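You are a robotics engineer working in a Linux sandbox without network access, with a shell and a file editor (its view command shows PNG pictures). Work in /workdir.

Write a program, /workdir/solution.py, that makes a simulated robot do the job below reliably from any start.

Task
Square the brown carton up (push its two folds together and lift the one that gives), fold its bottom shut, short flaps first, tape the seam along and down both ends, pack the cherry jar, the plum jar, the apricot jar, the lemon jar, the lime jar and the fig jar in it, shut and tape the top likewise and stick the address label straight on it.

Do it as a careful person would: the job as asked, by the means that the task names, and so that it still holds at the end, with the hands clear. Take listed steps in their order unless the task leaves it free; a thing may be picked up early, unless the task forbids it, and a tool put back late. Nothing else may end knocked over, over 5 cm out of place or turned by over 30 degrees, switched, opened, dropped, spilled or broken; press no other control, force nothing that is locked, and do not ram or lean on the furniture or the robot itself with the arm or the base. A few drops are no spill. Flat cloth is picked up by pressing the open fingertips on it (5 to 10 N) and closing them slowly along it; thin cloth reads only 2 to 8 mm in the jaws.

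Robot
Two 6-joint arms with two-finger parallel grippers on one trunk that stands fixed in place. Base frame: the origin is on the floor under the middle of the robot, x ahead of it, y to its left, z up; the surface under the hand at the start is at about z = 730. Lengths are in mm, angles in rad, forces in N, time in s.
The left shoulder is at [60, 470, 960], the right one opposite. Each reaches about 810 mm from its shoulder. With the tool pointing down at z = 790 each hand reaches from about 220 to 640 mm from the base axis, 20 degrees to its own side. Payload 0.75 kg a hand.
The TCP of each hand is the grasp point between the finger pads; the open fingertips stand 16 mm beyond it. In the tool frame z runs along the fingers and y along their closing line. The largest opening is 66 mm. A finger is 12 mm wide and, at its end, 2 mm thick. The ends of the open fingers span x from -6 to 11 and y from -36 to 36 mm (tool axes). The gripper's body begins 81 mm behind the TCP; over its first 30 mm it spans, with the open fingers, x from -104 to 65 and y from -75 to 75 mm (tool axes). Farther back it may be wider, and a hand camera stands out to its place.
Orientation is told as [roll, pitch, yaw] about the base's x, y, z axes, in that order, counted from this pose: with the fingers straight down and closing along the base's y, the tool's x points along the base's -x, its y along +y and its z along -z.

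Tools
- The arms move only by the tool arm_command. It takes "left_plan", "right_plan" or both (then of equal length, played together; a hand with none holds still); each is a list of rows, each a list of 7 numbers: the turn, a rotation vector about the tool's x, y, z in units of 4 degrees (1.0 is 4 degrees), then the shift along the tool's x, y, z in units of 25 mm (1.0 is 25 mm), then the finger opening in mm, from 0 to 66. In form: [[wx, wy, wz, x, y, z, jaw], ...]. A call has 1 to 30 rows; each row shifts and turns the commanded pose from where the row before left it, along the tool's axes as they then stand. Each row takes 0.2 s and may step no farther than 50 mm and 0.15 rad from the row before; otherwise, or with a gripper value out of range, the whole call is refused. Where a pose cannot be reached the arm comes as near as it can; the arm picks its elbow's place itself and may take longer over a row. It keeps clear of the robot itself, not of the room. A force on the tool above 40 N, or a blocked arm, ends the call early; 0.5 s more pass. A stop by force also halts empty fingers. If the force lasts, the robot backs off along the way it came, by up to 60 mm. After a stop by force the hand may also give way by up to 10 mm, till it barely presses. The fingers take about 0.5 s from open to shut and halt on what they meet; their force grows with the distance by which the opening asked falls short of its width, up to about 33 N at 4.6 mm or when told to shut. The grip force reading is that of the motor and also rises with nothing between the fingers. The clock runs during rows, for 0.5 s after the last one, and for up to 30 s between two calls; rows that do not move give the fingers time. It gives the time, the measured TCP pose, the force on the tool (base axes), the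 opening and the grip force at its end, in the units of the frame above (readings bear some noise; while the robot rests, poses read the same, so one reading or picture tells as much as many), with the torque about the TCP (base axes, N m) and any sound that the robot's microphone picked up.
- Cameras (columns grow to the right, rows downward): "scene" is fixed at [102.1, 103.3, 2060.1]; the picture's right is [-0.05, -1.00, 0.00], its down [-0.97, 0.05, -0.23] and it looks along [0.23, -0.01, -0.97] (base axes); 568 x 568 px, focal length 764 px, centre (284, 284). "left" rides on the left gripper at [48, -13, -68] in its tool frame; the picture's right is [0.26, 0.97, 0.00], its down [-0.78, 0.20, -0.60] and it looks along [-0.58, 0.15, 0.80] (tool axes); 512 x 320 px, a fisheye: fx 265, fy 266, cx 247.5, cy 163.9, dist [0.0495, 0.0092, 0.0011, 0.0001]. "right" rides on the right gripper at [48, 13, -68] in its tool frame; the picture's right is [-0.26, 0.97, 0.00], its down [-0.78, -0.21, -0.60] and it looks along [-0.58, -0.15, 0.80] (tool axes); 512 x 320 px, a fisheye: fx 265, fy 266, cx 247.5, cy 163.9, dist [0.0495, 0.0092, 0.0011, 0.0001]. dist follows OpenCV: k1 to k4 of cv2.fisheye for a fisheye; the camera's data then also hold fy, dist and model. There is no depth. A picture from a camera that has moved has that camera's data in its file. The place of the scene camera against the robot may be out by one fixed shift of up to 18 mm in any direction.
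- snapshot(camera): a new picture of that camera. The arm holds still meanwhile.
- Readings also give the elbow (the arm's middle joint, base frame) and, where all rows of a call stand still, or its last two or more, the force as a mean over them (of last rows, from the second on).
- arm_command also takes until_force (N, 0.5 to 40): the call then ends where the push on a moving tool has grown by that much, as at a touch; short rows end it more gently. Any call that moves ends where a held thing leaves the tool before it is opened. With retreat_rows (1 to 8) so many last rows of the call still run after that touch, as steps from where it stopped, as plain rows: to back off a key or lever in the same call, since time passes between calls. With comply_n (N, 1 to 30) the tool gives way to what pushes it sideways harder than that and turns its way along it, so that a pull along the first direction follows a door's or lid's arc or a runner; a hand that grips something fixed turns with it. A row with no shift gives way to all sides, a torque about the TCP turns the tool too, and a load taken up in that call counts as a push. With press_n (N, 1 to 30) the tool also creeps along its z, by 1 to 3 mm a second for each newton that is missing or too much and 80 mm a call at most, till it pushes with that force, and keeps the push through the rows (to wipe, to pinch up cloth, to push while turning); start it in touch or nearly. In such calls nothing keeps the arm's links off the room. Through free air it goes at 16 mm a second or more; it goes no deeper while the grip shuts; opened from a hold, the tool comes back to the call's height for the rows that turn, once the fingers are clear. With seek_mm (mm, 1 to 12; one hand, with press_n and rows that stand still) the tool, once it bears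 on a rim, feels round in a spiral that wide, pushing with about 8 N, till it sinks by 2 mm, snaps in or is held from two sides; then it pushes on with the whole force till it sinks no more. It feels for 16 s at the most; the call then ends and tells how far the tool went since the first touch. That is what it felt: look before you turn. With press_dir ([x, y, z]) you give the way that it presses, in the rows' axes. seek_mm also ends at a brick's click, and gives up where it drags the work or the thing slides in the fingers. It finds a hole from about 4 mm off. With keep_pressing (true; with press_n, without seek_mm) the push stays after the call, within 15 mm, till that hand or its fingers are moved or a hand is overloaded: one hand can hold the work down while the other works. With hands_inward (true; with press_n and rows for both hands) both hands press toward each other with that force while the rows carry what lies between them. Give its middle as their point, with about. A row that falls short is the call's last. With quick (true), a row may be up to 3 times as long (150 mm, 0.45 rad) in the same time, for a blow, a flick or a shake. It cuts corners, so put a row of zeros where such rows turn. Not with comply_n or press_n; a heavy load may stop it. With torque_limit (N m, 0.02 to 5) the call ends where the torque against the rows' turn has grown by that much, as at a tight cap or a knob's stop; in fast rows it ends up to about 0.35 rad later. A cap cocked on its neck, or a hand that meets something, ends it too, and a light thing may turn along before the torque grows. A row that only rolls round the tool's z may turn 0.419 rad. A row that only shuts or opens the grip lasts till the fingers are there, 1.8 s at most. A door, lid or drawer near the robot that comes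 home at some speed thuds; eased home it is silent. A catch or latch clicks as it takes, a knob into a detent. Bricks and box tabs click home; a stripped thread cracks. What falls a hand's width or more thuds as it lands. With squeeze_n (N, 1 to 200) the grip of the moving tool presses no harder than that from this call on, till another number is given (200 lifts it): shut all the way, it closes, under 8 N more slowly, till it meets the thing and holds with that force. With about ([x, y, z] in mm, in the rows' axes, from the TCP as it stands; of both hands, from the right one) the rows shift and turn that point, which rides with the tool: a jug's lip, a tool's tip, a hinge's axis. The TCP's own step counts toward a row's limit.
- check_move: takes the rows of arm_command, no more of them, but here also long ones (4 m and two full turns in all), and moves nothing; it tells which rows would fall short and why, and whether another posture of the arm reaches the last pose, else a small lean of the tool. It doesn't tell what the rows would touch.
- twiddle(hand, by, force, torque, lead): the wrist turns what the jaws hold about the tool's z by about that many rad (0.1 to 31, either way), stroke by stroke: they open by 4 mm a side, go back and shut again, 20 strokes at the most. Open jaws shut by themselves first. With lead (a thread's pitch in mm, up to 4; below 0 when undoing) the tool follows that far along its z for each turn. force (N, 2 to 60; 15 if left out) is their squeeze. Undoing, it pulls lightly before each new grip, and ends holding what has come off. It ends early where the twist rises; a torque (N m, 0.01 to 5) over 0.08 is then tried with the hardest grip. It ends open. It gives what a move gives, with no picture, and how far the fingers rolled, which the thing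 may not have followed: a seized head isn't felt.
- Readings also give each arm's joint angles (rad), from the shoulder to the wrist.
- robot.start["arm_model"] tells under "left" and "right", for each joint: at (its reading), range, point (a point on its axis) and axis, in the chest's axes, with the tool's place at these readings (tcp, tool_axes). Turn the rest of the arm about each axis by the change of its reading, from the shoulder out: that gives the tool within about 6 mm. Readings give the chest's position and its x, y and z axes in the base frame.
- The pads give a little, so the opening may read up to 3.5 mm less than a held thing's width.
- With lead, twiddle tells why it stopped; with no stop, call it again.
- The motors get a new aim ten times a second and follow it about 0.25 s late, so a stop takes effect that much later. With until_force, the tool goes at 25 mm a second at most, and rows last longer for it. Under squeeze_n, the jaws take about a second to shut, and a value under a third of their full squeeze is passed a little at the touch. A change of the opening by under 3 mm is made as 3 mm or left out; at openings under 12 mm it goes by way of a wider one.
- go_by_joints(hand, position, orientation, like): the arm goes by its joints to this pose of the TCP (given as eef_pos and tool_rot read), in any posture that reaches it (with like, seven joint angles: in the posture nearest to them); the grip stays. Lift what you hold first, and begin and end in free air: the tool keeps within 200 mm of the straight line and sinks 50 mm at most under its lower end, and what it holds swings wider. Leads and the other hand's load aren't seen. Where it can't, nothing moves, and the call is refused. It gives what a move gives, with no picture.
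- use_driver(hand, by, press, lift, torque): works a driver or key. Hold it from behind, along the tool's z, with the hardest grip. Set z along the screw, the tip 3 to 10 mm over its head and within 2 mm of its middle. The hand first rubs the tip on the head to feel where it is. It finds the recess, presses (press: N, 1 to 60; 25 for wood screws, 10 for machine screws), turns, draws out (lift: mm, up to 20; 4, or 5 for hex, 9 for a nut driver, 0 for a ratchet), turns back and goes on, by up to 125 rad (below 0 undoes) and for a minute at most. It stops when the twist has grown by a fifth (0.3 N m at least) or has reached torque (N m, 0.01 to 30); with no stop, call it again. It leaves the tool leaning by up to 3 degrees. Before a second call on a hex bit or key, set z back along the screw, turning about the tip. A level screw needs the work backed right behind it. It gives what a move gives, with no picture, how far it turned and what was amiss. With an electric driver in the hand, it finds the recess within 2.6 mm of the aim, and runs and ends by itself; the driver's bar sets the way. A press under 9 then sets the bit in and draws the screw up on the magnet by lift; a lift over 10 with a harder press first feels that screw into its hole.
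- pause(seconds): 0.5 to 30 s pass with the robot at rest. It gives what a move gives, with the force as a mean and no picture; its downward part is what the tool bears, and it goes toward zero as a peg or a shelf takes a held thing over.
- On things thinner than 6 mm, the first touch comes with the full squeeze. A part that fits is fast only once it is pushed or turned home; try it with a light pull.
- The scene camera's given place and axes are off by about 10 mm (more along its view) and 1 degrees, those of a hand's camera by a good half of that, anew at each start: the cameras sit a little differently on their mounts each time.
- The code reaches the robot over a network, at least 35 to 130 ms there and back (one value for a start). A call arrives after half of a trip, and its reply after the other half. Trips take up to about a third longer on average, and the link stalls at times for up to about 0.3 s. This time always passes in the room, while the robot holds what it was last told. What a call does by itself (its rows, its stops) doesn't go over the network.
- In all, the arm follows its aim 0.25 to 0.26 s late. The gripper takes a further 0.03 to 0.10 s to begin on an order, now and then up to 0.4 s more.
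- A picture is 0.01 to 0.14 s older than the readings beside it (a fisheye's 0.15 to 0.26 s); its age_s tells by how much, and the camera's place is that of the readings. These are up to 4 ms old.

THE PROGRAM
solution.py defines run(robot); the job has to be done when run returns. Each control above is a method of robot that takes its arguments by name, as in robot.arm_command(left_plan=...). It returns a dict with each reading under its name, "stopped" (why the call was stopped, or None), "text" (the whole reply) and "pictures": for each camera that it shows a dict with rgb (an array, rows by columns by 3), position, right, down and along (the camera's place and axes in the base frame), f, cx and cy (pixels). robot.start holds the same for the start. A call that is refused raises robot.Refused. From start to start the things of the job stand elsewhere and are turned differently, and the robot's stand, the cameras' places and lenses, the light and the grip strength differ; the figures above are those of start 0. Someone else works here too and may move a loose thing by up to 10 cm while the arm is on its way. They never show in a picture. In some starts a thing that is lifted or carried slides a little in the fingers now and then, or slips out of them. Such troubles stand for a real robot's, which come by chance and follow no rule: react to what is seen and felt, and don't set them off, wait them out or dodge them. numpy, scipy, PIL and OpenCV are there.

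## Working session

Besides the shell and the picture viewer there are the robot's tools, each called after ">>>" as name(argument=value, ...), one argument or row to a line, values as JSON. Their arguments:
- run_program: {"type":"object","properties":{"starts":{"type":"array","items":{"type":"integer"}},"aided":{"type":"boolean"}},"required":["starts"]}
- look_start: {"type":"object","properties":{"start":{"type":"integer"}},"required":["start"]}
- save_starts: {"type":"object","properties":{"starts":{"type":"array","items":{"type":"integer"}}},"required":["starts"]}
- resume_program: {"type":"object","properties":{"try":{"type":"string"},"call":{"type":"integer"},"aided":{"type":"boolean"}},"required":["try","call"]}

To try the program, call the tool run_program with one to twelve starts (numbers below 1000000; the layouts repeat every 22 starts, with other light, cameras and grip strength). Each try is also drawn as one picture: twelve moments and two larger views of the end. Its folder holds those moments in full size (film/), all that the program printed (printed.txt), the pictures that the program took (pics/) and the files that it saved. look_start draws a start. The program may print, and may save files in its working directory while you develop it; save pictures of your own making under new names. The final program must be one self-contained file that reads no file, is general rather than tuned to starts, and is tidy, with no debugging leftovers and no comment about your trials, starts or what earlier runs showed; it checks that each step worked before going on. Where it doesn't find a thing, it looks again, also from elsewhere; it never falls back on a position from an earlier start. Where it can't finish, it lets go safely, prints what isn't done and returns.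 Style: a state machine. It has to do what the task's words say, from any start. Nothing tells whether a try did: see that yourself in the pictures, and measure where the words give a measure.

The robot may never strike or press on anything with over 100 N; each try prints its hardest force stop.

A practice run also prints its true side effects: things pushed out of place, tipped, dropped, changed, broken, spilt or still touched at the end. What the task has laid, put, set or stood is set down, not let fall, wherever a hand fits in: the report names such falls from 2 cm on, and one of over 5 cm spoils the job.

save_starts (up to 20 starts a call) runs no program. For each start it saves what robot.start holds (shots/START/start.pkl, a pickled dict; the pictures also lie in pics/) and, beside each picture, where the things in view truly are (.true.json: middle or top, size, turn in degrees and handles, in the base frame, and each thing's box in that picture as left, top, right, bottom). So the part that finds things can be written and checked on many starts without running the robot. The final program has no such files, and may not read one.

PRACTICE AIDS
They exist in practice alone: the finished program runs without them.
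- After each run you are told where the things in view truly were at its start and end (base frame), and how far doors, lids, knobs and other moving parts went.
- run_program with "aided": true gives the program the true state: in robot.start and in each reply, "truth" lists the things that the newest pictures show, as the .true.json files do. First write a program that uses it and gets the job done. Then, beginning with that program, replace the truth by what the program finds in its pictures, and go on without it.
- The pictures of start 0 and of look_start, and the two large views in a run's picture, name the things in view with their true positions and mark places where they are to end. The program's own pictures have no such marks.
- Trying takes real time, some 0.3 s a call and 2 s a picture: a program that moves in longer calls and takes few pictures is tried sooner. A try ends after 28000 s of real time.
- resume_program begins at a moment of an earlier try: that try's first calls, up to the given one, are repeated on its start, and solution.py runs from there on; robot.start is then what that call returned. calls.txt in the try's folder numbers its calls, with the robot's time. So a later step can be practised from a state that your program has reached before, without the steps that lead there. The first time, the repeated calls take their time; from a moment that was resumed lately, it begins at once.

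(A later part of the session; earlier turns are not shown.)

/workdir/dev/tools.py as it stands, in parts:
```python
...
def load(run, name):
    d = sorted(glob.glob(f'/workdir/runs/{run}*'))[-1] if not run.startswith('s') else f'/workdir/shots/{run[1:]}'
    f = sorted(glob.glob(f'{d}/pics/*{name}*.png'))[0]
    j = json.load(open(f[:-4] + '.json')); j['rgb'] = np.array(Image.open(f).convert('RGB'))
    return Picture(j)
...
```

```bash
cd /workdir; cat dev/harness.py dev/mk.py dev/lg.sh dev/env.py
```

```text
# ---- dev only
import pickle, sys, types, base64, traceback
np.set_printoptions(precision=2, suppress=True, linewidth=170)
DRY = False
import builtins
def _log(*a):
    if DRY: return builtins.print(*a)
    with open('log.txt', 'a') as f: builtins.print(*a, file=f)
_M = types.ModuleType('sol'); sys.modules['sol'] = _M; _mod = Rig.__module__
for _n, _c in list(globals().items()):
    if isinstance(_c, type) and _c.__module__ == _mod and _n[0] != '_' and _n not in dir(__import__('builtins')): _c.__module__ = 'sol'; setattr(_M, _n, _c)
_call = Rig.call
def _logged(self, name, **a):
    self.n = getattr(self, 'n', 0) + 1
    r = _call(self, name, **a)
    if 'truth' in r: self.truth = {t['name'].replace('brown carton ', ''): t for t in r['truth']}; self.recent = {**(getattr(self, 'recent', {}) if name == 'snapshot' else {}), **self.truth}
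    if 'time' in r: self.time = r['time']
    if 'left_force' in r: self.F = {s: r[s + '_force'] for s in SIDE}
    odd = [l[:150] for l in r['text'].split('\n') if l and not l.startswith(('left_', 'right_', 'chest', 'time', 'left joints allow', 'right joints allow', 'hardest press', 'stops so far'))]
    if odd and name not in ('snapshot', 'go_by_joints'): _log('  note:', odd)
    if name == 'arm_command' and not DRY:
        for s in SIDE:
            if s + '_plan' in a:
                m = self[s]; q = nearest_posture(s, m.sent, m.angles)
                if q is not None: _log(f"     #{self.n} {s[0]} n{len(a[s + '_plan'])} lag{_ints((m.sent - m.told)[:3, 3])} {apart(m.sent, m.told)[1]:.0f}d dq{np.round(np.degrees(q - m.angles), 1).tolist()} F{_ints(r[s + '_force'])} g{m.gap:.1f}".replace(', ', ','))
    return r
Rig.call = _logged
_pic = Rig.picture
def _picture(self, camera):
    p = _pic(self, camera)
    if not DRY:
        pickle.dump(dict(pic=p.__dict__.copy(), truth=getattr(self, 'truth', None), q={s: self[s].q for s in SIDE}, state=getattr(self, 'state', None), fix=getattr(self, 'fix', None),
                         expect=getattr(self, 'expected', None)), open(f'p_{self.n:03d}_{camera}.pkl', 'wb'))
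    return p
Rig.picture = _picture
def _ints(v): return np.round(v).astype(int).tolist()
def true_tube(g):
    t = g.truth; th = getattr(g, 'th', 90.0)
    for k in ('left wall', 'right wall'):
        if k in t: th = t[k]['now']
    if 'back wall' in t: th = 180 - t['back wall']['now']
    g.th = th; d = vec(-cos(th), sin(th), 0) * 75; u = 105 * X
    P = {'back wall': d, 'left wall': u, 'right wall': -u}
    for e, s in (('bottom', -1), ('top', 1)):
        P[f'front {e} flap'] = -d + Z * 56 * s; P[f'back {e} flap'] = d + Z * 56 * s
        P[f'left {e} flap'] = u + Z * 52 * s; P[f'right {e} flap'] = -u + Z * 52 * s
    A = [p for k, p in P.items() if k in t]; B = [t[k]['pivot'] if 'flap' in k else t[k]['centre'] for k in P if k in t]
    if 'inside' in t: A.append(-d + vec(0, 75, -50)); B.append(t['inside']['top'])
    if len(A) < 3: return None
    A = np.array(A); B = np.array(B, float); U, _, V = np.linalg.svd((B - B.mean(0)).T @ (A - A.mean(0)))
    R = U @ np.diag([1, 1, np.linalg.det(U @ V)]) @ V
    return g.fix @ pose(B.mean(0) - R @ A.mean(0), R), th, P
def true_carton(g, guess):
    r = true_tube(g)
    if r is None: return guess
    C, th, P = r
    if abs(C[2, 2]) < 0.7:
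        p = apply(C, P['front top flap'] * (1, 1, 0)); L = Lying(p[0], p[1], heading(C[:3, 2]), th); L.tilt = C[2, :3]
        return L
    end = 'top' if C[2, 2] > 0 else 'bottom'; ref = guess.yaw if isinstance(guess, Standing) else 40
    yaw = ref + wrap(heading(C[:3, 0]) - ref, 180); flaps = list(guess.flaps) if isinstance(guess, Standing) else [0] * 4
    for k, p in P.items():
        if end in k and k in g.truth: flaps[round((heading(C[:3, :3] @ (p * (1, 1, 0))) - yaw) / 90) % 4] = g.truth[k]['now']
    S = Standing(*C[:2, 3], yaw, wrap(heading(C[:3, :3] @ P['back wall']) - yaw - 90, 180), *flaps, rim=guess.rim if isinstance(guess, Standing) else C[2, 3] + 56); S.tilt = vec(*C[2, :2], C[2, 3] + 56)
    return S
def _show(c): return f"{type(c).__name__[0]}{_ints(c.values)}" + (f" t{np.round(c.tilt, 2).tolist()}" if hasattr(c, 'tilt') else '')
def _err(T, G):
    if T is None or G is None: return ' err ?'
    E = inv(T) @ G; return f" err{np.round(E[:3, 3], 1).tolist()}{np.round(np.degrees(rotvec(E[:3, :3])), 1).tolist()}"
def true_label(g):
    t = g.truth.get('address label')
    return None if not t else g.fix @ pose(t['centre'], turn(Z, t['yaw'] + 90))
def _note(self, tag, T=None):
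    if DRY: return
    g = self.rig; t = f"  [{getattr(g, 'time', 0):.0f}] {tag}"; aided = hasattr(g, 'fix')
    if tag.startswith('agreement'): self.said = tag[10:]; return
    if tag == 'gun': return _log((t + (f" {_ints(T[:3, 3])} {heading(T[:3, 0]):.0f}" if T is not None else ' none') + (_err(true_gun(g, np.eye(3)), T) if aided else '')).replace(', ', ','))
    if tag == 'grip':
        A = forward('left', g['left'].q)
        if T is not None: t += f" {_ints(T[:3, 3])} droop {-math.degrees(rotvec(T[:3, :3] @ turn(X, 180))[1]):.0f}" + (_err(true_gun(g, (A @ T)[:3, :3]), A @ T) if aided else '')
        return _log(t.replace(', ', ','))
    if tag.startswith('label'):
        if aided and T is None and true_label(g) is not None: L = inv(true_carton(g, self.carton).T) @ true_label(g); t += f" true {_ints(L[:3, 3])} {heading(L[:3, 0]):.0f} {g.truth['address label']}"
        return _log((t + (_err(true_label(g), T) if aided and T is not None else '')).replace(', ', ','))
    for s in SIDE:
        m = g[s]; A = m.at
        if np.abs(m.goal - PARK).max() > 0.06: t += f" {s[0].upper()} e{_ints(A[:3,3]-m.aimed[:3,3])} {apart(A,m.aimed)[1]:.0f}d F{_ints(g.F[s])} g{m.gap:.0f}"
    if aided and self.carton is not None: t += ' ' + _show(true_carton(g, self.carton))
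    if aided and self.gun_home is not None and 'red tape gun' in g.truth:
        B = inv(true_carton(g, self.carton).T) @ true_gun(g, g['left'].at[:3, :3] @ self.gun_grip[:3, :3]); t += f" roller{_ints(B[:3, 3])} h{math.degrees(math.atan2(-B[2, 0], -B[0, 0])):.0f} ax{_ints(57 * B[[0, 2], 2])}"
    _log(t.replace(', ', ','))
Job.note = _note
_expect = Job.expect
def _expect2(self, c): _expect(self, c); self.rig.expected = (type(c).__name__, c.values, getattr(c, 'rim', None))
Job.expect = _expect2
_look = Job.look
def _shadow_look(self, expected, *hinges):
    g = self.rig; self.said = '?'; trouble = pictures = None; n0 = getattr(g, 'n', 0)
    if DRY:
        self.expect(expected); g.peek(middle_of(expected)); g.park(); return []
    if hasattr(g, 'truth') and not hasattr(g, 'fix'):
        d = np.array([self.jars[k] - g.first[k + ' jar']['centre'] for k in self.jars if k + ' jar' in g.first]); g.fix = pose([*np.median(d, 0)[:2], 0]); _log('  fix', g.fix[:2, 3], 'spread', d[:, :2].std(0))
    try: pictures = _look(self, expected, *hinges)
    except Trouble as e:
        if self.said == '?': raise
        trouble = e
    t = f"  [{g.time:.0f}] look {n0}-{g.n} {self.said} {_show(self.carton)}"
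    if hasattr(g, 'fix'):
        keep = g.truth; g.truth = g.recent; true = true_carton(g, self.carton); g.truth = keep
        if true is not self.carton:
            same = type(true) is type(self.carton); e = self.carton.values - true.values if same else None
            t += f" err{np.round(e, 1).tolist()}" if same else ' TRUE ' + _show(true)
            if SHADOW and (trouble or not same or np.abs(e[:3]).max() > 6 or np.abs(e[3:]).max() > 10): self.expect(true); t += ' SUBST'; trouble = None; pictures = pictures or []
    _log(t.replace(', ', ','))
    if trouble: raise trouble
    return pictures
Job.look = _shadow_look
def _dump(job, state):
    g = job.rig; keep = g.robot, g.reading; g.robot = g.reading = None
    sc = job.scene; job.scene = None; pickle.dump((job, state), open(f'ck_{g.n:03d}_{state}.pkl', 'wb')); g.robot, g.reading = keep; job.scene = sc
class _Stop(Exception): pass
_step = Job.step
def _step2(self, state):
    global RESUMED
    g = self.rig
    if RESUMED:
        state, RESUMED = RESUMED, None; self.visits.clear(); self.tries = 0
        if state in ('make_room', 'pack', 'draw_near'): self.glance()
    if STOP and state == STOP.split(':')[0] and (':' not in STOP or self.seams == int(STOP[-1])) or state == 'recover' and sum(n for (s, _), n in self.visits.items() if s == 'recover') > TROUBLES: raise _Stop
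    if not DRY and hasattr(g, 'n'): _dump(self, state)
    g.state = state; _log(f"{state} @{getattr(g, 'n', 0)}")
    try: return _step(self, state)
    except (Trouble, ValueError) as e:
        _log('TROUBLE', state, str(e)[:150], [f.lineno for f in traceback.extract_tb(sys.exc_info()[2])][2:]); self.note('at')
        if not DRY: g.picture('scene')
        raise
Job.step = _step2
RESUMED = None
def run(robot):
    global RESUMED
    if RESUME:
        job, state = pickle.loads(base64.b64decode(RESUME)); job.rig.robot = robot; job.rig.reading = robot.start; RESUMED = FIRST or state
        for a in job.rig.arms.values(): a.read(robot.start)
    else: job = Job(robot)
    if 'truth' in robot.start and not RESUME: job.rig.first = {t['name']: t for t in robot.start['truth']}
    try: job.work()
    except _Stop: print('stopped', job.rig.state)
def true_gun(g, guess):
    t = g.truth.get('red tape gun')
    if not t: return None
    c = np.array(t['centre']); h = np.array(t['handles'][0]); yaw = math.radians(t['yaw'])
    def res(w):
        R = guess @ spin(w)
        return [*(R @ vec(-93.4, -18.3, 0) - (h - c)), 100 * (math.acos(np.clip(R[2, 2], -1, 1)) - math.radians(t['tilt'])), 100 * (R[1, 0] * math.cos(yaw) - R[0, 0] * math.sin(yaw)), *(w * (300 if len(g.loads['left']) else 0.5, 0.5, 0.5))]
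    R = guess @ spin(least_squares(res, np.full(3, 1e-3)).x)
    return g.fix @ pose(c + R @ vec(141.5, -50.5, 0), R)
_travel = Traveller.travel
def _tr(self, jaw=None, **goals):
    _travel(self, jaw, **goals)
    for s in goals:
        if np.abs(self[s].q - self[s].goal).max() > 0.1: _log('  OFF', s, self[s].q, self[s].goal)
Traveller.travel = _tr
"""mk.py [from=RUN:state[:k]] [first=state] [stop=state] [quiet] [see] [extra files] -> solution.py"""
import sys, glob, base64, os, py_compile
os.chdir('/workdir'); o = dict(a.split('=') for a in sys.argv[1:] if '=' in a); extra = [a for a in sys.argv[1:] if a.endswith('.py')]
src = ''.join(open(f).read() for f in sorted(glob.glob('src/[a-y]_*.py')))
resume = None
if 'from' in o:
    run, state, *k = o['from'].split(':'); d = sorted(glob.glob(f'runs/{run}*'))[-1]
    f = sorted(glob.glob(f'{d}/ck_*_{state}.pkl'))[int(k[0]) if k else 0]; resume = base64.b64encode(open(f, 'rb').read()).decode()
    n = int(os.path.basename(f).split('_')[1]); print('resume', os.path.basename(d), n, open(d + '/calls.txt').read().split('\n')[n - 1])
src += f"\nRESUME = {resume!r}\nFIRST = {o.get('first')!r}\nSTOP = {o.get('stop')!r}\nTROUBLES = {o.get('troubles', 99)}\nSHADOW = {'shadow' in sys.argv}\n"
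src += open('dev/harness.py').read() + ''.join(open(f).read() for f in extra)
if 'final' in sys.argv: src = ''.join(l for f in sorted(glob.glob('src/[a-y]_*.py')) for l in open(f) if 'self.note(' not in l)
open('solution.py', 'w').write(src); py_compile.compile('solution.py', doraise=True)
# lg.sh run start from-pattern nlines  (no per-call lines unless 5th arg)
f=$(ls -d /workdir/runs/$1*_start$2)/log.txt
if [ -n "$5" ]; then grep -A $4 -m1 -- "$3" $f; else grep -v '^     #' $f | grep -A $4 -m1 -- "$3"; fi | cut -c1-${W:-200}
import sys, glob, pickle
exec(''.join(open(f).read() for f in sorted(glob.glob('/workdir/src/[a-y]_*.py'))))
np.set_printoptions(precision=2, suppress=True, linewidth=170)
class _R: start = pickle.load(open('/workdir/shots/0/start.pkl', 'rb'))
job = Job(_R); rig = job.rig
def best(side, paths):
    return max([rig.ease(side, q, p) for p in paths for q in postures(side, p[0])] + [-1])
def limits(side, path):
    q = postures(side, path[0]); 
    if not q: return 'far'
    q = q[0]; out = [q]
    for T in path[1:]:
        q = nearest_posture(side, T, q)
        if q is None: return 'far'
        out.append(q)
    return np.min(out, 0), np.max(out, 0)
import types
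M = types.ModuleType('sol'); sys.modules['sol'] = M; M.__dict__.update(globals())
def ck(run, state, k=0):
    global job, rig
    job, _ = pickle.load(open(sorted(glob.glob(f'/workdir/runs/{run}*/ck_*_{state}.pkl'))[k], 'rb')); rig = job.rig
    for a in rig.arms.values(): a.__dict__.setdefault('bearing', np.zeros(3))
def pic(f):
    d = pickle.load(open(f, 'rb')); p = Picture.__new__(Picture); p.__dict__.update(d['pic']); return p, d
```

```bash
cd /workdir; sh dev/lg.sh 096 17 '^fetch_label' 70 all; ls runs/096_start17 | head -5; ls -la --time-style=full-iso runs/096_start17/p_* | tail -8; tail -25 runs/096_start17/calls.txt | cut -c1-200
```

```text
fetch_label @730
     #732 l n9 lag[-1,-7,7] 2d dq[0.6,-0.4,-0.3,0.3,-0.9,-0.1] F[-5,6,-2] g65.8
     #732 r n9 lag[-1,-1,9] 1d dq[0.0,-1.3,0.7,0.2,-0.5,-0.3] F[-6,-6,-4] g66.1
  [1162] label 2 err[1.5,0.1,0.0][0.0,0.0,-0.5]
     #736 l n9 lag[-7,5,4] 1d dq[-0.5,-2.4,1.2,0.1,0.1,-0.4] F[4,-4,2] g65.8
     #737 r n11 lag[2,0,2] 1d dq[-0.1,-0.3,0.2,-0.7,-0.5,1.0] F[1,1,2] g24.1
     #739 r n5 lag[-3,-5,-5] 1d dq[-0.1,-0.5,1.3,-0.1,0.4,0.4] F[1,2,1] g24.1
     #740 r n1 lag[-2,-1,17] 1d dq[-0.0,-2.6,0.9,-0.8,1.0,0.7] F[4,3,-3] g24.1
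     #741 r n1 lag[1,1,21] 1d dq[-0.0,-2.5,0.3,-0.7,0.7,0.5] F[-1,-1,-3] g24.1
     #742 r n1 lag[-4,-5,-3] 1d dq[-0.1,-0.9,1.5,-0.1,0.7,0.1] F[0,1,2] g24.1
     #743 r n4 lag[-1,-3,2] 0d dq[-0.1,-0.7,0.9,0.2,-0.3,-0.3] F[-4,-3,3] g24.1
     #744 r n1 lag[-1,-2,21] 1d dq[-0.0,-3.1,1.8,0.3,-0.0,0.1] F[4,3,-5] g24.1
     #745 r n1 lag[3,2,23] 2d dq[-0.0,-2.7,0.5,0.2,0.6,0.1] F[-2,-1,-4] g24.1
     #746 r n1 lag[-3,1,2] 1d dq[0.2,-0.8,0.7,-0.2,0.4,-0.1] F[-3,-3,3] g24.1
     #747 r n6 lag[-3,1,-2] 1d dq[0.3,-0.3,0.6,-0.1,0.3,0.6] F[-4,-4,3] g24.1
     #748 r n3 lag[-5,0,-6] 1d dq[0.3,-0.1,0.8,-0.3,0.5,0.7] F[-9,-8,8] g0.0
  [1180] pinched 0.0 R e[2,2,8] 1d F[-9,-8,8] g0 S[366,28,39,0,90,90,90,90] t[-0.0,0.0,842.97]
     #749 r n5 lag[-3,1,19] 1d dq[0.2,-2.7,1.3,-0.1,0.5,0.2] F[4,3,-4] g0.0
  [1182] peeling R e[-1,0,-1] 0d F[4,3,-4] g0 S[366,28,39,0,90,90,90,90] t[-0.0,0.0,842.97]
     #750 r n11 lag[3,1,24] 2d dq[-0.2,-2.2,-0.5,-0.9,0.8,1.0] F[0,0,-4] g0.0
  [1184] peeled R e[-3,-2,1] 0d F[0,0,-4] g0 S[366,28,39,0,90,90,90,90] t[-0.0,0.0,842.97]
lay_label @750
     #751 r n4 lag[1,-1,24] 1d dq[-0.0,-2.2,-0.8,3.0,1.4,-3.1] F[-1,0,-3] g0.0
     #753 r n15 lag[0,-1,-4] 1d dq[-0.1,0.3,0.5,0.9,0.1,-0.2] F[1,1,2] g0.0
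     #754 r n1 lag[0,2,14] 1d dq[0.1,-1.6,0.2,0.6,0.1,0.0] F[4,3,-3] g0.0
     #755 r n1 lag[4,1,0] 0d dq[-0.1,0.3,-0.7,-0.2,-0.1,0.6] F[-4,-3,2] g0.0
     #756 r n1 lag[0,-1,16] 2d dq[-0.1,-2.0,0.4,-0.1,0.4,0.1] F[4,4,-3] g0.0
     #758 r n10 lag[-3,-4,-9] 2d dq[0.0,0.4,1.0,0.3,-0.0,0.0] F[0,-3,8] g0.0
  [1196] laid R e[3,2,5] 1d F[0,-3,8] g0 S[366,28,39,0,90,90,90,90] t[-0.0,0.0,842.97]
     #759 l n10 lag[-2,-6,7] 1d dq[0.5,-0.3,-0.6,0.5,-0.3,0.3] F[-8,8,-2] g39.9
     #760 l n1 lag[-3,-3,23] 2d dq[0.3,-2.9,1.1,0.2,-0.5,-0.2] F[0,0,-2] g39.9
     #761 l n1 lag[-2,-1,24] 2d dq[0.0,-3.0,1.0,0.2,-0.2,-0.5] F[8,-7,1] g39.9
     #762 l n1 lag[-1,-4,30] 3d dq[0.1,-2.6,-0.9,0.6,0.5,-0.0] F[9,-8,0] g39.9
     #763 l n4 lag[0,-2,3] 1d dq[0.0,-0.4,0.2,0.3,-0.2,-0.7] F[-3,4,1] g39.9
     #764 l n4 lag[-2,2,-13] 1d dq[0.1,0.9,0.7,-0.5,-0.4,-0.3] F[6,-3,20] g39.5
  [1203] pressed L e[-4,-3,0] 1d F[6,-3,20] g40 R e[3,2,5] 1d F[1,0,7] g0 S[366,28,39,0,90,90,90,90] t[-0.0,0.0,842.97]
     #765 l n2 lag[1,-4,26] 3d dq[0.1,-3.1,0.9,0.3,-0.6,-0.6] F[-2,1,-2] g39.9
     #766 l n2 lag[-1,-5,30] 3d dq[0.2,-3.7,1.4,0.6,-0.8,-0.1] F[11,-10,0] g39.9
     #767 l n4 lag[-5,1,-12] 1d dq[0.3,0.2,1.7,-0.3,-1.0,-0.5] F[-7,10,13] g39.5
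  [1207] pressed L e[-1,-2,0] 0d F[-7,10,13] g40 R e[3,2,5] 1d F[0,1,8] g0 S[366,28,39,0,90,90,90,90] t[-0.0,0.0,842.97]
     #768 l n2 lag[2,-6,33] 4d dq[0.1,-3.3,-0.1,0.3,-0.1,-0.4] F[1,0,-3] g39.9
     #769 l n2 lag[1,-6,29] 3d dq[0.1,-3.2,0.4,0.6,-0.4,-0.1] F[10,-11,0] g39.9
     #770 l n4 lag[-3,2,-14] 1d dq[0.1,0.5,1.4,-0.4,-1.0,-0.6] F[-3,3,14] g39.5
  [1210] pressed L e[-3,-3,2] 1d F[-3,3,14] g40 R e[3,2,5] 1d F[2,2,6] g0 S[366,28,39,0,90,90,90,90] t[-0.0,0.0,842.97]
     #771 l n2 lag[3,-8,33] 4d dq[0.2,-3.0,-0.6,0.4,-0.3,0.1] F[0,0,-4] g39.9
     #772 l n3 lag[0,-2,32] 4d dq[0.0,-3.5,0.7,0.4,-0.6,-0.4] F[0,1,-3] g39.9
     #773 r n2 lag[-5,-4,-16] 3d dq[0.0,1.0,1.0,-0.2,-0.5,0.5] F[-1,0,4] g13.6
     #774 r n14 lag[-1,-1,11] 1d dq[-0.1,-1.6,0.5,-0.0,0.3,-0.1] F[2,1,-4] g14.0
TROUBLE lay_label arm_command was refused: the controller broke the call off; the robot may have moved [2114, 875, 2292, 863, 851, 404, 2148, 339]
  [1217] at L e[-5,-5,-3] 1d F[0,0,-2] g40 S[365,28,39,0,90,90,90,90] t[0.0,0.0,842.96]
recover @776
     #778 l n2 lag[-1,-3,18] 2d dq[0.2,-2.4,1.1,0.2,-1.0,-0.2] F[0,1,1] g49.7
     #779 r n4 lag[29,-70,8] 19d dq[-3.7,-6.6,-1.3,-19.0,3.5,7.7] F[1,0,2] g24.1
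TROUBLE recover the left hand cannot reach [406.  14. 957.] [1386, 894, 378]
  [1226] at L e[-1,1,-8] 1d F[1,0,1] g50 R e[-30,69,0] 19d F[1,0,2] g24 S[365,28,39,0,90,90,90,90] t[0.0,0.0,842.96]
recover @780
     #782 l n2 lag[0,-2,19] 2d dq[0.1,-2.3,0.6,0.2,-0.4,-0.2] F[-10,10,-2] g59.8
     #783 r n4 lag[33,-63,-11] 19d dq[-5.1,-7.1,0.6,-18.7,0.1,8.3] F[-3,-4,-1] g33.9
TROUBLE recover the left hand cannot reach [406.  15. 948.] [1386, 894, 378]
  [1229] at L e[-1,0,-9] 1d F[-10,9,-1] g60 R e[-34,62,20] 19d F[-3,-4,-1] g34 S[365,28,39,0,90,90,90,90] t[0.0,0.0,842.96]
recover @784
     #786 l n2 lag[-1,-2,19] 2d dq[0.1,-3.3,2.6,0.2,-1.6,-0.5] F[-9,10,-1] g65.8
     #787 r n4 lag[32,-50,-29] 19d dq[-5.4,-6.7,2.3,-17.9,-3.1,7.6] F[-3,-4,-1] g44.1
TROUBLE recover the left hand cannot reach [406.  13. 939.] [1386, 894, 378]
  [1234] at L e[-1,-1,-8] 1d F[-8,8,0] g66 R e[-33,49,39] 19d F[-3,-4,-1] g44 S[365,28,39,0,90,90,90,90] t[0.0,0.0,842.96]
calls.txt
ck_031_make_room.pkl
ck_053_make_room.pkl
ck_069_make_room.pkl
ck_069_slide.pkl
-rw-r--r-- 1 agent agent 971661 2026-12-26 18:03:38.420784517 +0000 runs/096_start17/p_731_scene.pkl
-rw-r--r-- 1 agent agent 495249 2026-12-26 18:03:41.930930471 +0000 runs/096_start17/p_734_left.pkl
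-rw-r--r-- 1 agent agent 495249 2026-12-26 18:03:42.852153120 +0000 runs/096_start17/p_735_right.pkl
-rw-r--r-- 1 agent agent 971398 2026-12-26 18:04:08.482035222 +0000 runs/096_start17/p_757_scene.pkl
-rw-r--r-- 1 agent agent 971625 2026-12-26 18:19:40.869204156 +0000 runs/096_start17/p_776_scene.pkl
-rw-r--r-- 1 agent agent 971623 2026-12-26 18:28:40.211239544 +0000 runs/096_start17/p_780_scene.pkl
-rw-r--r-- 1 agent agent 971495 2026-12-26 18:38:21.253167647 +0000 runs/096_start17/p_784_scene.pkl
-rw-r--r-- 1 agent agent 971362 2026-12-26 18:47:27.283460878 +0000 runs/096_start17/p_788_scene.pkl
763 1201.9 s arm_command
764 1203.3 s arm_command
765 1204.3 s arm_command
766 1205.3 s arm_command
767 1206.7 s arm_command
768 1207.6 s arm_command
769 1208.6 s arm_command
770 1209.9 s arm_command
771 1210.9 s arm_command
772 1212.0 s arm_command
773 1214.0 s arm_command
774 1217.4 s arm_command
775 1221.6 s snapshot
776 1223.2 s pause
777 1224.1 s arm_command
778 1225.5 s arm_command
779 1225.5 s snapshot
780 1227.1 s pause
781 1228.0 s arm_command
782 1229.4 s arm_command
783 1229.6 s snapshot
784 1231.2 s pause
785 1232.1 s arm_command
786 1233.5 s arm_command
787 1233.5 s snapshot
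```

```bash
cd /workdir; ls -d runs/089* runs/09*; grep -v '^     #' runs/089*/log.txt | tail -30 | cut -c1-260; cat runs/089*/printed.txt | tail -5
```

```text
runs/089_start0
runs/090_start14
runs/090_start3
runs/090_start7
runs/091_start12
runs/091_start14
runs/091_start3
runs/091_start7
runs/091_start9
runs/092_start7
runs/093_start7
runs/094_start7
runs/095_start7
runs/096_start0
runs/096_start1
runs/096_start12
runs/096_start14
runs/096_start17
runs/096_start3
runs/096_start7
runs/096_start9
lay_label @754
  [1314] laid R e[1,0,3] 0d F[1,-1,6] g0 S[360,39,33,0,90,90,90,90] t[-0.0,0.0,842.97]
  [1324] pressed L e[19,12,0] 2d F[12,0,12] g40 R e[1,-1,3] 1d F[-1,-5,6] g0 S[360,39,34,0,90,90,90,90] t[0.0,0.0,842.96]
  [1328] let go L e[9,5,0] 1d F[6,-1,6] g40 R e[1,1,1] 1d F[3,3,-4] g14 S[360,39,34,0,90,90,90,90] t[0.0,0.0,842.96]
  [1344] look S[316,9,31,0,90,90,90,90] t[0.0,0.0,842.97]grep: runs/089*/log.txt: No such file or directory
```

```bash
cd /workdir; for s in 0 1 3 7 9 12 14 17; do echo $s $(ls -la --time-style=full-iso -t runs/096_start$s/p_* | head -1 | awk '{print $7}') $(ls -la --time-style=full-iso -tr runs/096_start$s/p_* | head -1 | awk '{print $7}') $(tail -1 runs/096_start$s/calls.txt); done; ls -la --time-style=full-iso runs/096_start17/pics | tail -8; ls runs/096_start17/film; ls runs/089_start0 | head -30; cat runs/096_start17/printed.txt | tail
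```

```text
0 18:01:41.378666755 17:38:27.665597535 752 1145.2 s snapshot
1 18:06:00.099518377 17:38:25.303337685 839 1354.0 s snapshot
3 17:39:49.843995163 17:38:06.408896971 62 77.1 s snapshot
7 17:57:02.900292562 17:38:03.886135996 496 780.2 s snapshot
9 17:55:46.459039707 17:38:28.054836253 491 777.4 s snapshot
12 18:01:52.541826680 17:38:26.381369136 717 1127.5 s snapshot
14 17:43:00.779815701 17:38:07.058800166 188 250.9 s snapshot
17 18:47:27.283460878 17:38:05.534836525 787 1233.5 s snapshot
-rw-r--r-- 1 agent agent    196 1970-01-01 00:00:00.000000000 +0000 819_scene.json
-rw-r--r-- 1 agent agent 507817 1970-01-01 00:00:00.000000000 +0000 819_scene.png
-rw-r--r-- 1 agent agent    196 1970-01-01 00:00:00.000000000 +0000 823_scene.json
-rw-r--r-- 1 agent agent 509422 1970-01-01 00:00:00.000000000 +0000 823_scene.png
-rw-r--r-- 1 agent agent    196 1970-01-01 00:00:00.000000000 +0000 827_scene.json
-rw-r--r-- 1 agent agent 511375 1970-01-01 00:00:00.000000000 +0000 827_scene.png
-rw-r--r-- 1 agent agent    196 1970-01-01 00:00:00.000000000 +0000 831_scene.json
-rw-r--r-- 1 agent agent 512415 1970-01-01 00:00:00.000000000 +0000 831_scene.png
00_0s.png
01_66s.png
02_130s.png
03_293s.png
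04_438s.png
05_573s.png
06_694s.png
07_894s.png
08_1016s.png
09_1159s.png
10_1226s.png
11_1234s.png
calls.txt
ck_601_fold_over.pkl
ck_638_fetch_gun.pkl
ck_659_aim_gun.pkl
ck_664_hold_shut.pkl
ck_668_tape.pkl
ck_713_return_gun.pkl
ck_734_fetch_label.pkl
ck_754_lay_label.pkl
ck_780_end.pkl
film
film.png
p_601_scene.pkl
p_636_scene.pkl
p_641_scene.pkl
p_643_left.pkl
p_650_left.pkl
p_659_left.pkl
p_664_left.pkl
p_669_scene.pkl
p_673_left.pkl
p_685_left.pkl
p_702_left.pkl
p_713_scene.pkl
p_721_scene.pkl
p_727_left.pkl
p_733_right.pkl
p_744_right.pkl
p_748_right.pkl
p_750_scene.pkl
lay_label: arm_command was refused: the controller broke the call off; the robot may have moved
recover: the left hand cannot reach [406.  14. 957.]
recover: the left hand cannot reach [406.  15. 948.]
recover: the left hand cannot reach [406.  13. 939.]
stopped recover
```

```bash
cd /workdir; python3 dev/show.py 096_start17 '776_scene 788_scene' 2 150 150 450 450 3 2>&1 | tail -2; cat dev/show.py
```

```text
        ~~~^^^^^^^^^^^^^^^^^^^^^^
ValueError: max() iterable argument is empty
"""show.py run glob cols [crop l t r b] [scale]"""
import sys,glob,pickle
from PIL import Image,ImageDraw
d=sorted(glob.glob(f'/workdir/runs/{sys.argv[1]}*'))[-1]; fs=sorted(sum((glob.glob(f'{d}/p_{g}.pkl') for g in sys.argv[2].split(',')),[])); cols=int(sys.argv[3]); a=[float(x) for x in sys.argv[4:]]
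ims=[]
for f in fs:
    im=Image.fromarray(pickle.load(open(f,'rb'))['pic']['rgb']).point(lambda v:255*(v/255)**0.7)
    if len(a)>=4: im=im.crop(a[:4])
    k=a[-1] if len(a) in(1,5) else 1; im=im.resize((int(im.width*k),int(im.height*k)),Image.BICUBIC); ImageDraw.Draw(im).text((3,3),f.split('/')[-1][2:-4],fill=(255,0,0)); ims.append(im)
w,h=max(i.width for i in ims),max(i.height for i in ims); W=Image.new('RGB',(cols*w,h*((len(ims)+cols-1)//cols)))
for k,im in enumerate(ims): W.paste(im,(w*(k%cols),h*(k//cols)))
W.save('/workdir/v/a.png')
```

```bash
cd /workdir; python3 dev/show.py 096_start17 '757_scene,776_scene,788_scene' 3 200 130 400 330 2.5 2>&1 | tail -2; ls -la --time-style=full-iso runs/089_start0/p_7[5-9]* runs/089_start0/ck_780*; tail -28 runs/089_start0/calls.txt | tr '\n' ';'
```

```text
-rw-r--r-- 1 agent agent   8047 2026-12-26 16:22:11.743713353 +0000 runs/089_start0/ck_780_end.pkl
-rw-r--r-- 1 agent agent 971702 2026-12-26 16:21:07.774715328 +0000 runs/089_start0/p_750_scene.pkl
-rw-r--r-- 1 agent agent 495320 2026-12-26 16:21:14.008447357 +0000 runs/089_start0/p_753_right.pkl
-rw-r--r-- 1 agent agent 971442 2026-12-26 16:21:15.216301631 +0000 runs/089_start0/p_754_scene.pkl
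-rw-r--r-- 1 agent agent 971440 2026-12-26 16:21:20.962783551 +0000 runs/089_start0/p_758_scene.pkl
-rw-r--r-- 1 agent agent 971573 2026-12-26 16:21:25.521584652 +0000 runs/089_start0/p_760_scene.pkl
-rw-r--r-- 1 agent agent 495284 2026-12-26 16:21:45.251969234 +0000 runs/089_start0/p_769_left.pkl
-rw-r--r-- 1 agent agent 495284 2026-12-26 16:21:53.174074381 +0000 runs/089_start0/p_773_left.pkl
-rw-r--r-- 1 agent agent 495284 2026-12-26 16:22:08.483279151 +0000 runs/089_start0/p_778_left.pkl
-rw-r--r-- 1 agent agent 971442 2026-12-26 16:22:11.740527791 +0000 runs/089_start0/p_780_scene.pkl
753 1307.8 s snapshot;754 1307.9 s snapshot;755 1310.0 s arm_command;756 1310.9 s arm_command;757 1311.7 s arm_command;758 1311.8 s snapshot;759 1314.5 s arm_command;760 1314.6 s snapshot;761 1317.3 s arm_command;762 1318.1 s arm_command;763 1319.0 s arm_command;764 1319.9 s arm_command;765 1321.3 s arm_command;766 1322.5 s arm_command;767 1324.2 s arm_command;768 1325.3 s pause;769 1325.4 s snapshot;770 1326.7 s arm_command;771 1328.5 s arm_command;772 1329.6 s pause;773 1329.7 s snapshot;774 1335.8 s arm_command;775 1338.1 s arm_command;776 1339.7 s arm_command;777 1340.8 s pause;778 1340.9 s snapshot;779 1343.6 s arm_command;780 1343.8 s snapshot;
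```

View /workdir/v/a.png

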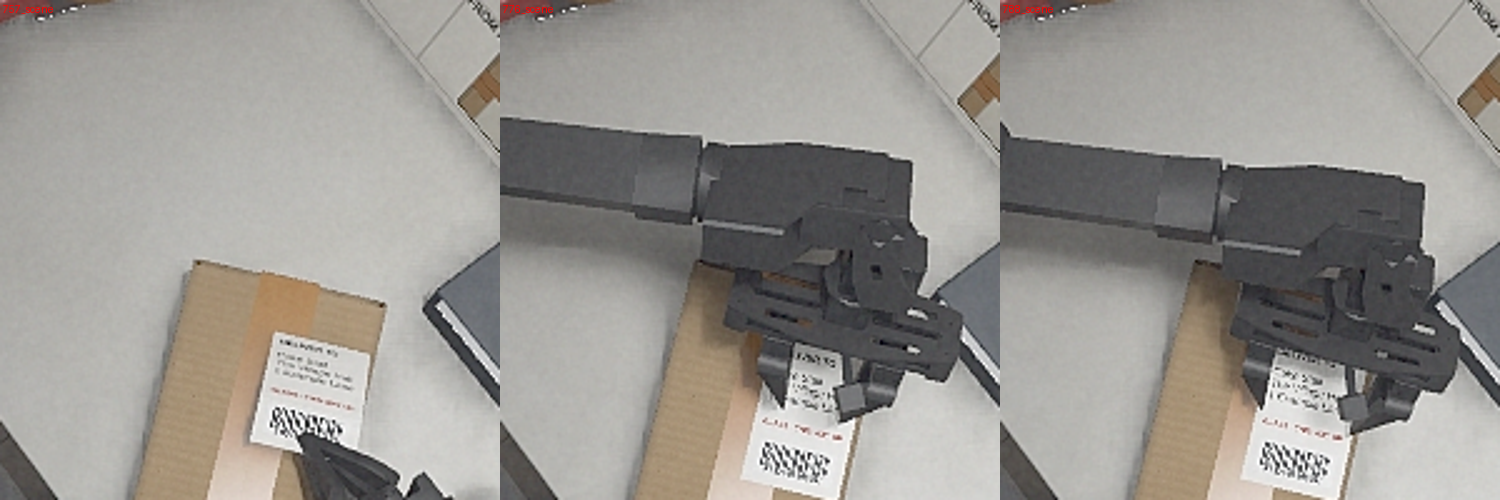

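```bash
cd /workdir; python3 dev/show.py 089_start0 '769_left,773_left,778_left,780_scene' 2 1.3 2>&1 | tail -2; python3 - <<'E'
import pickle
for f in ['runs/089_start0/p_780_scene.pkl','runs/096_start17/p_788_scene.pkl','runs/096_start17/p_776_scene.pkl','runs/096_start17/p_757_scene.pkl']:
    d=pickle.load(open(f,'rb')); print(f, d['truth'].get('address label'), [k for k in d['truth']])
E
```

```text
runs/089_start0/p_780_scene.pkl {'name': 'address label', 'centre': [332.0, -27.0, 845.0], 'size': [76.0, 114.0, 0.0], 'yaw': -60.0, 'tilt': 0, 'foot_top_z': [844.0, 845.0]} ['brown carton', 'address label', 'growing cup', 'front top flap', 'right top flap', 'left top flap', 'back top flap', 'red tape gun', 'planter trough', 'back wall', 'left wall', 'right wall']
runs/096_start17/p_788_scene.pkl {'name': 'address label', 'centre': [390.0, 7.0, 845.0], 'size': [76.0, 114.0, 0.0], 'yaw': -51.0, 'tilt': 0, 'foot_top_z': [845.0, 846.0]} ['brown carton', 'address label', 'back top flap', 'right top flap', 'front top flap', 'left top flap', 'back wall', 'right wall', 'left wall', 'label feeder', 'growing cup', 'carton leaflet']
runs/096_start17/p_776_scene.pkl {'name': 'address label', 'centre': [390.0, 7.0, 845.0], 'size': [76.0, 114.0, 0.0], 'yaw': -51.0, 'tilt': 0, 'foot_top_z': [845.0, 846.0]} ['brown carton', 'address label', 'back top flap', 'front top flap', 'right top flap', 'left top flap', 'back wall', 'right wall', 'left wall', 'label feeder', 'growing cup', 'chives name plate', 'thyme name plate', 'label rack']
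runs/096_start17/p_757_scene.pkl {'name': 'address label', 'centre': [399.0, 15.0, 880.0], 'size': [76.0, 114.0, 0.0], 'yaw': -51.0, 'tilt': 37, 'foot_top_z': [849.0, 912.0]} ['brown carton', 'address label', 'back top flap', 'left top flap', 'front top flap', 'right top flap', 'back wall', 'left wall', 'right wall', 'label feeder', 'growing cup', 'red tape gun']
```

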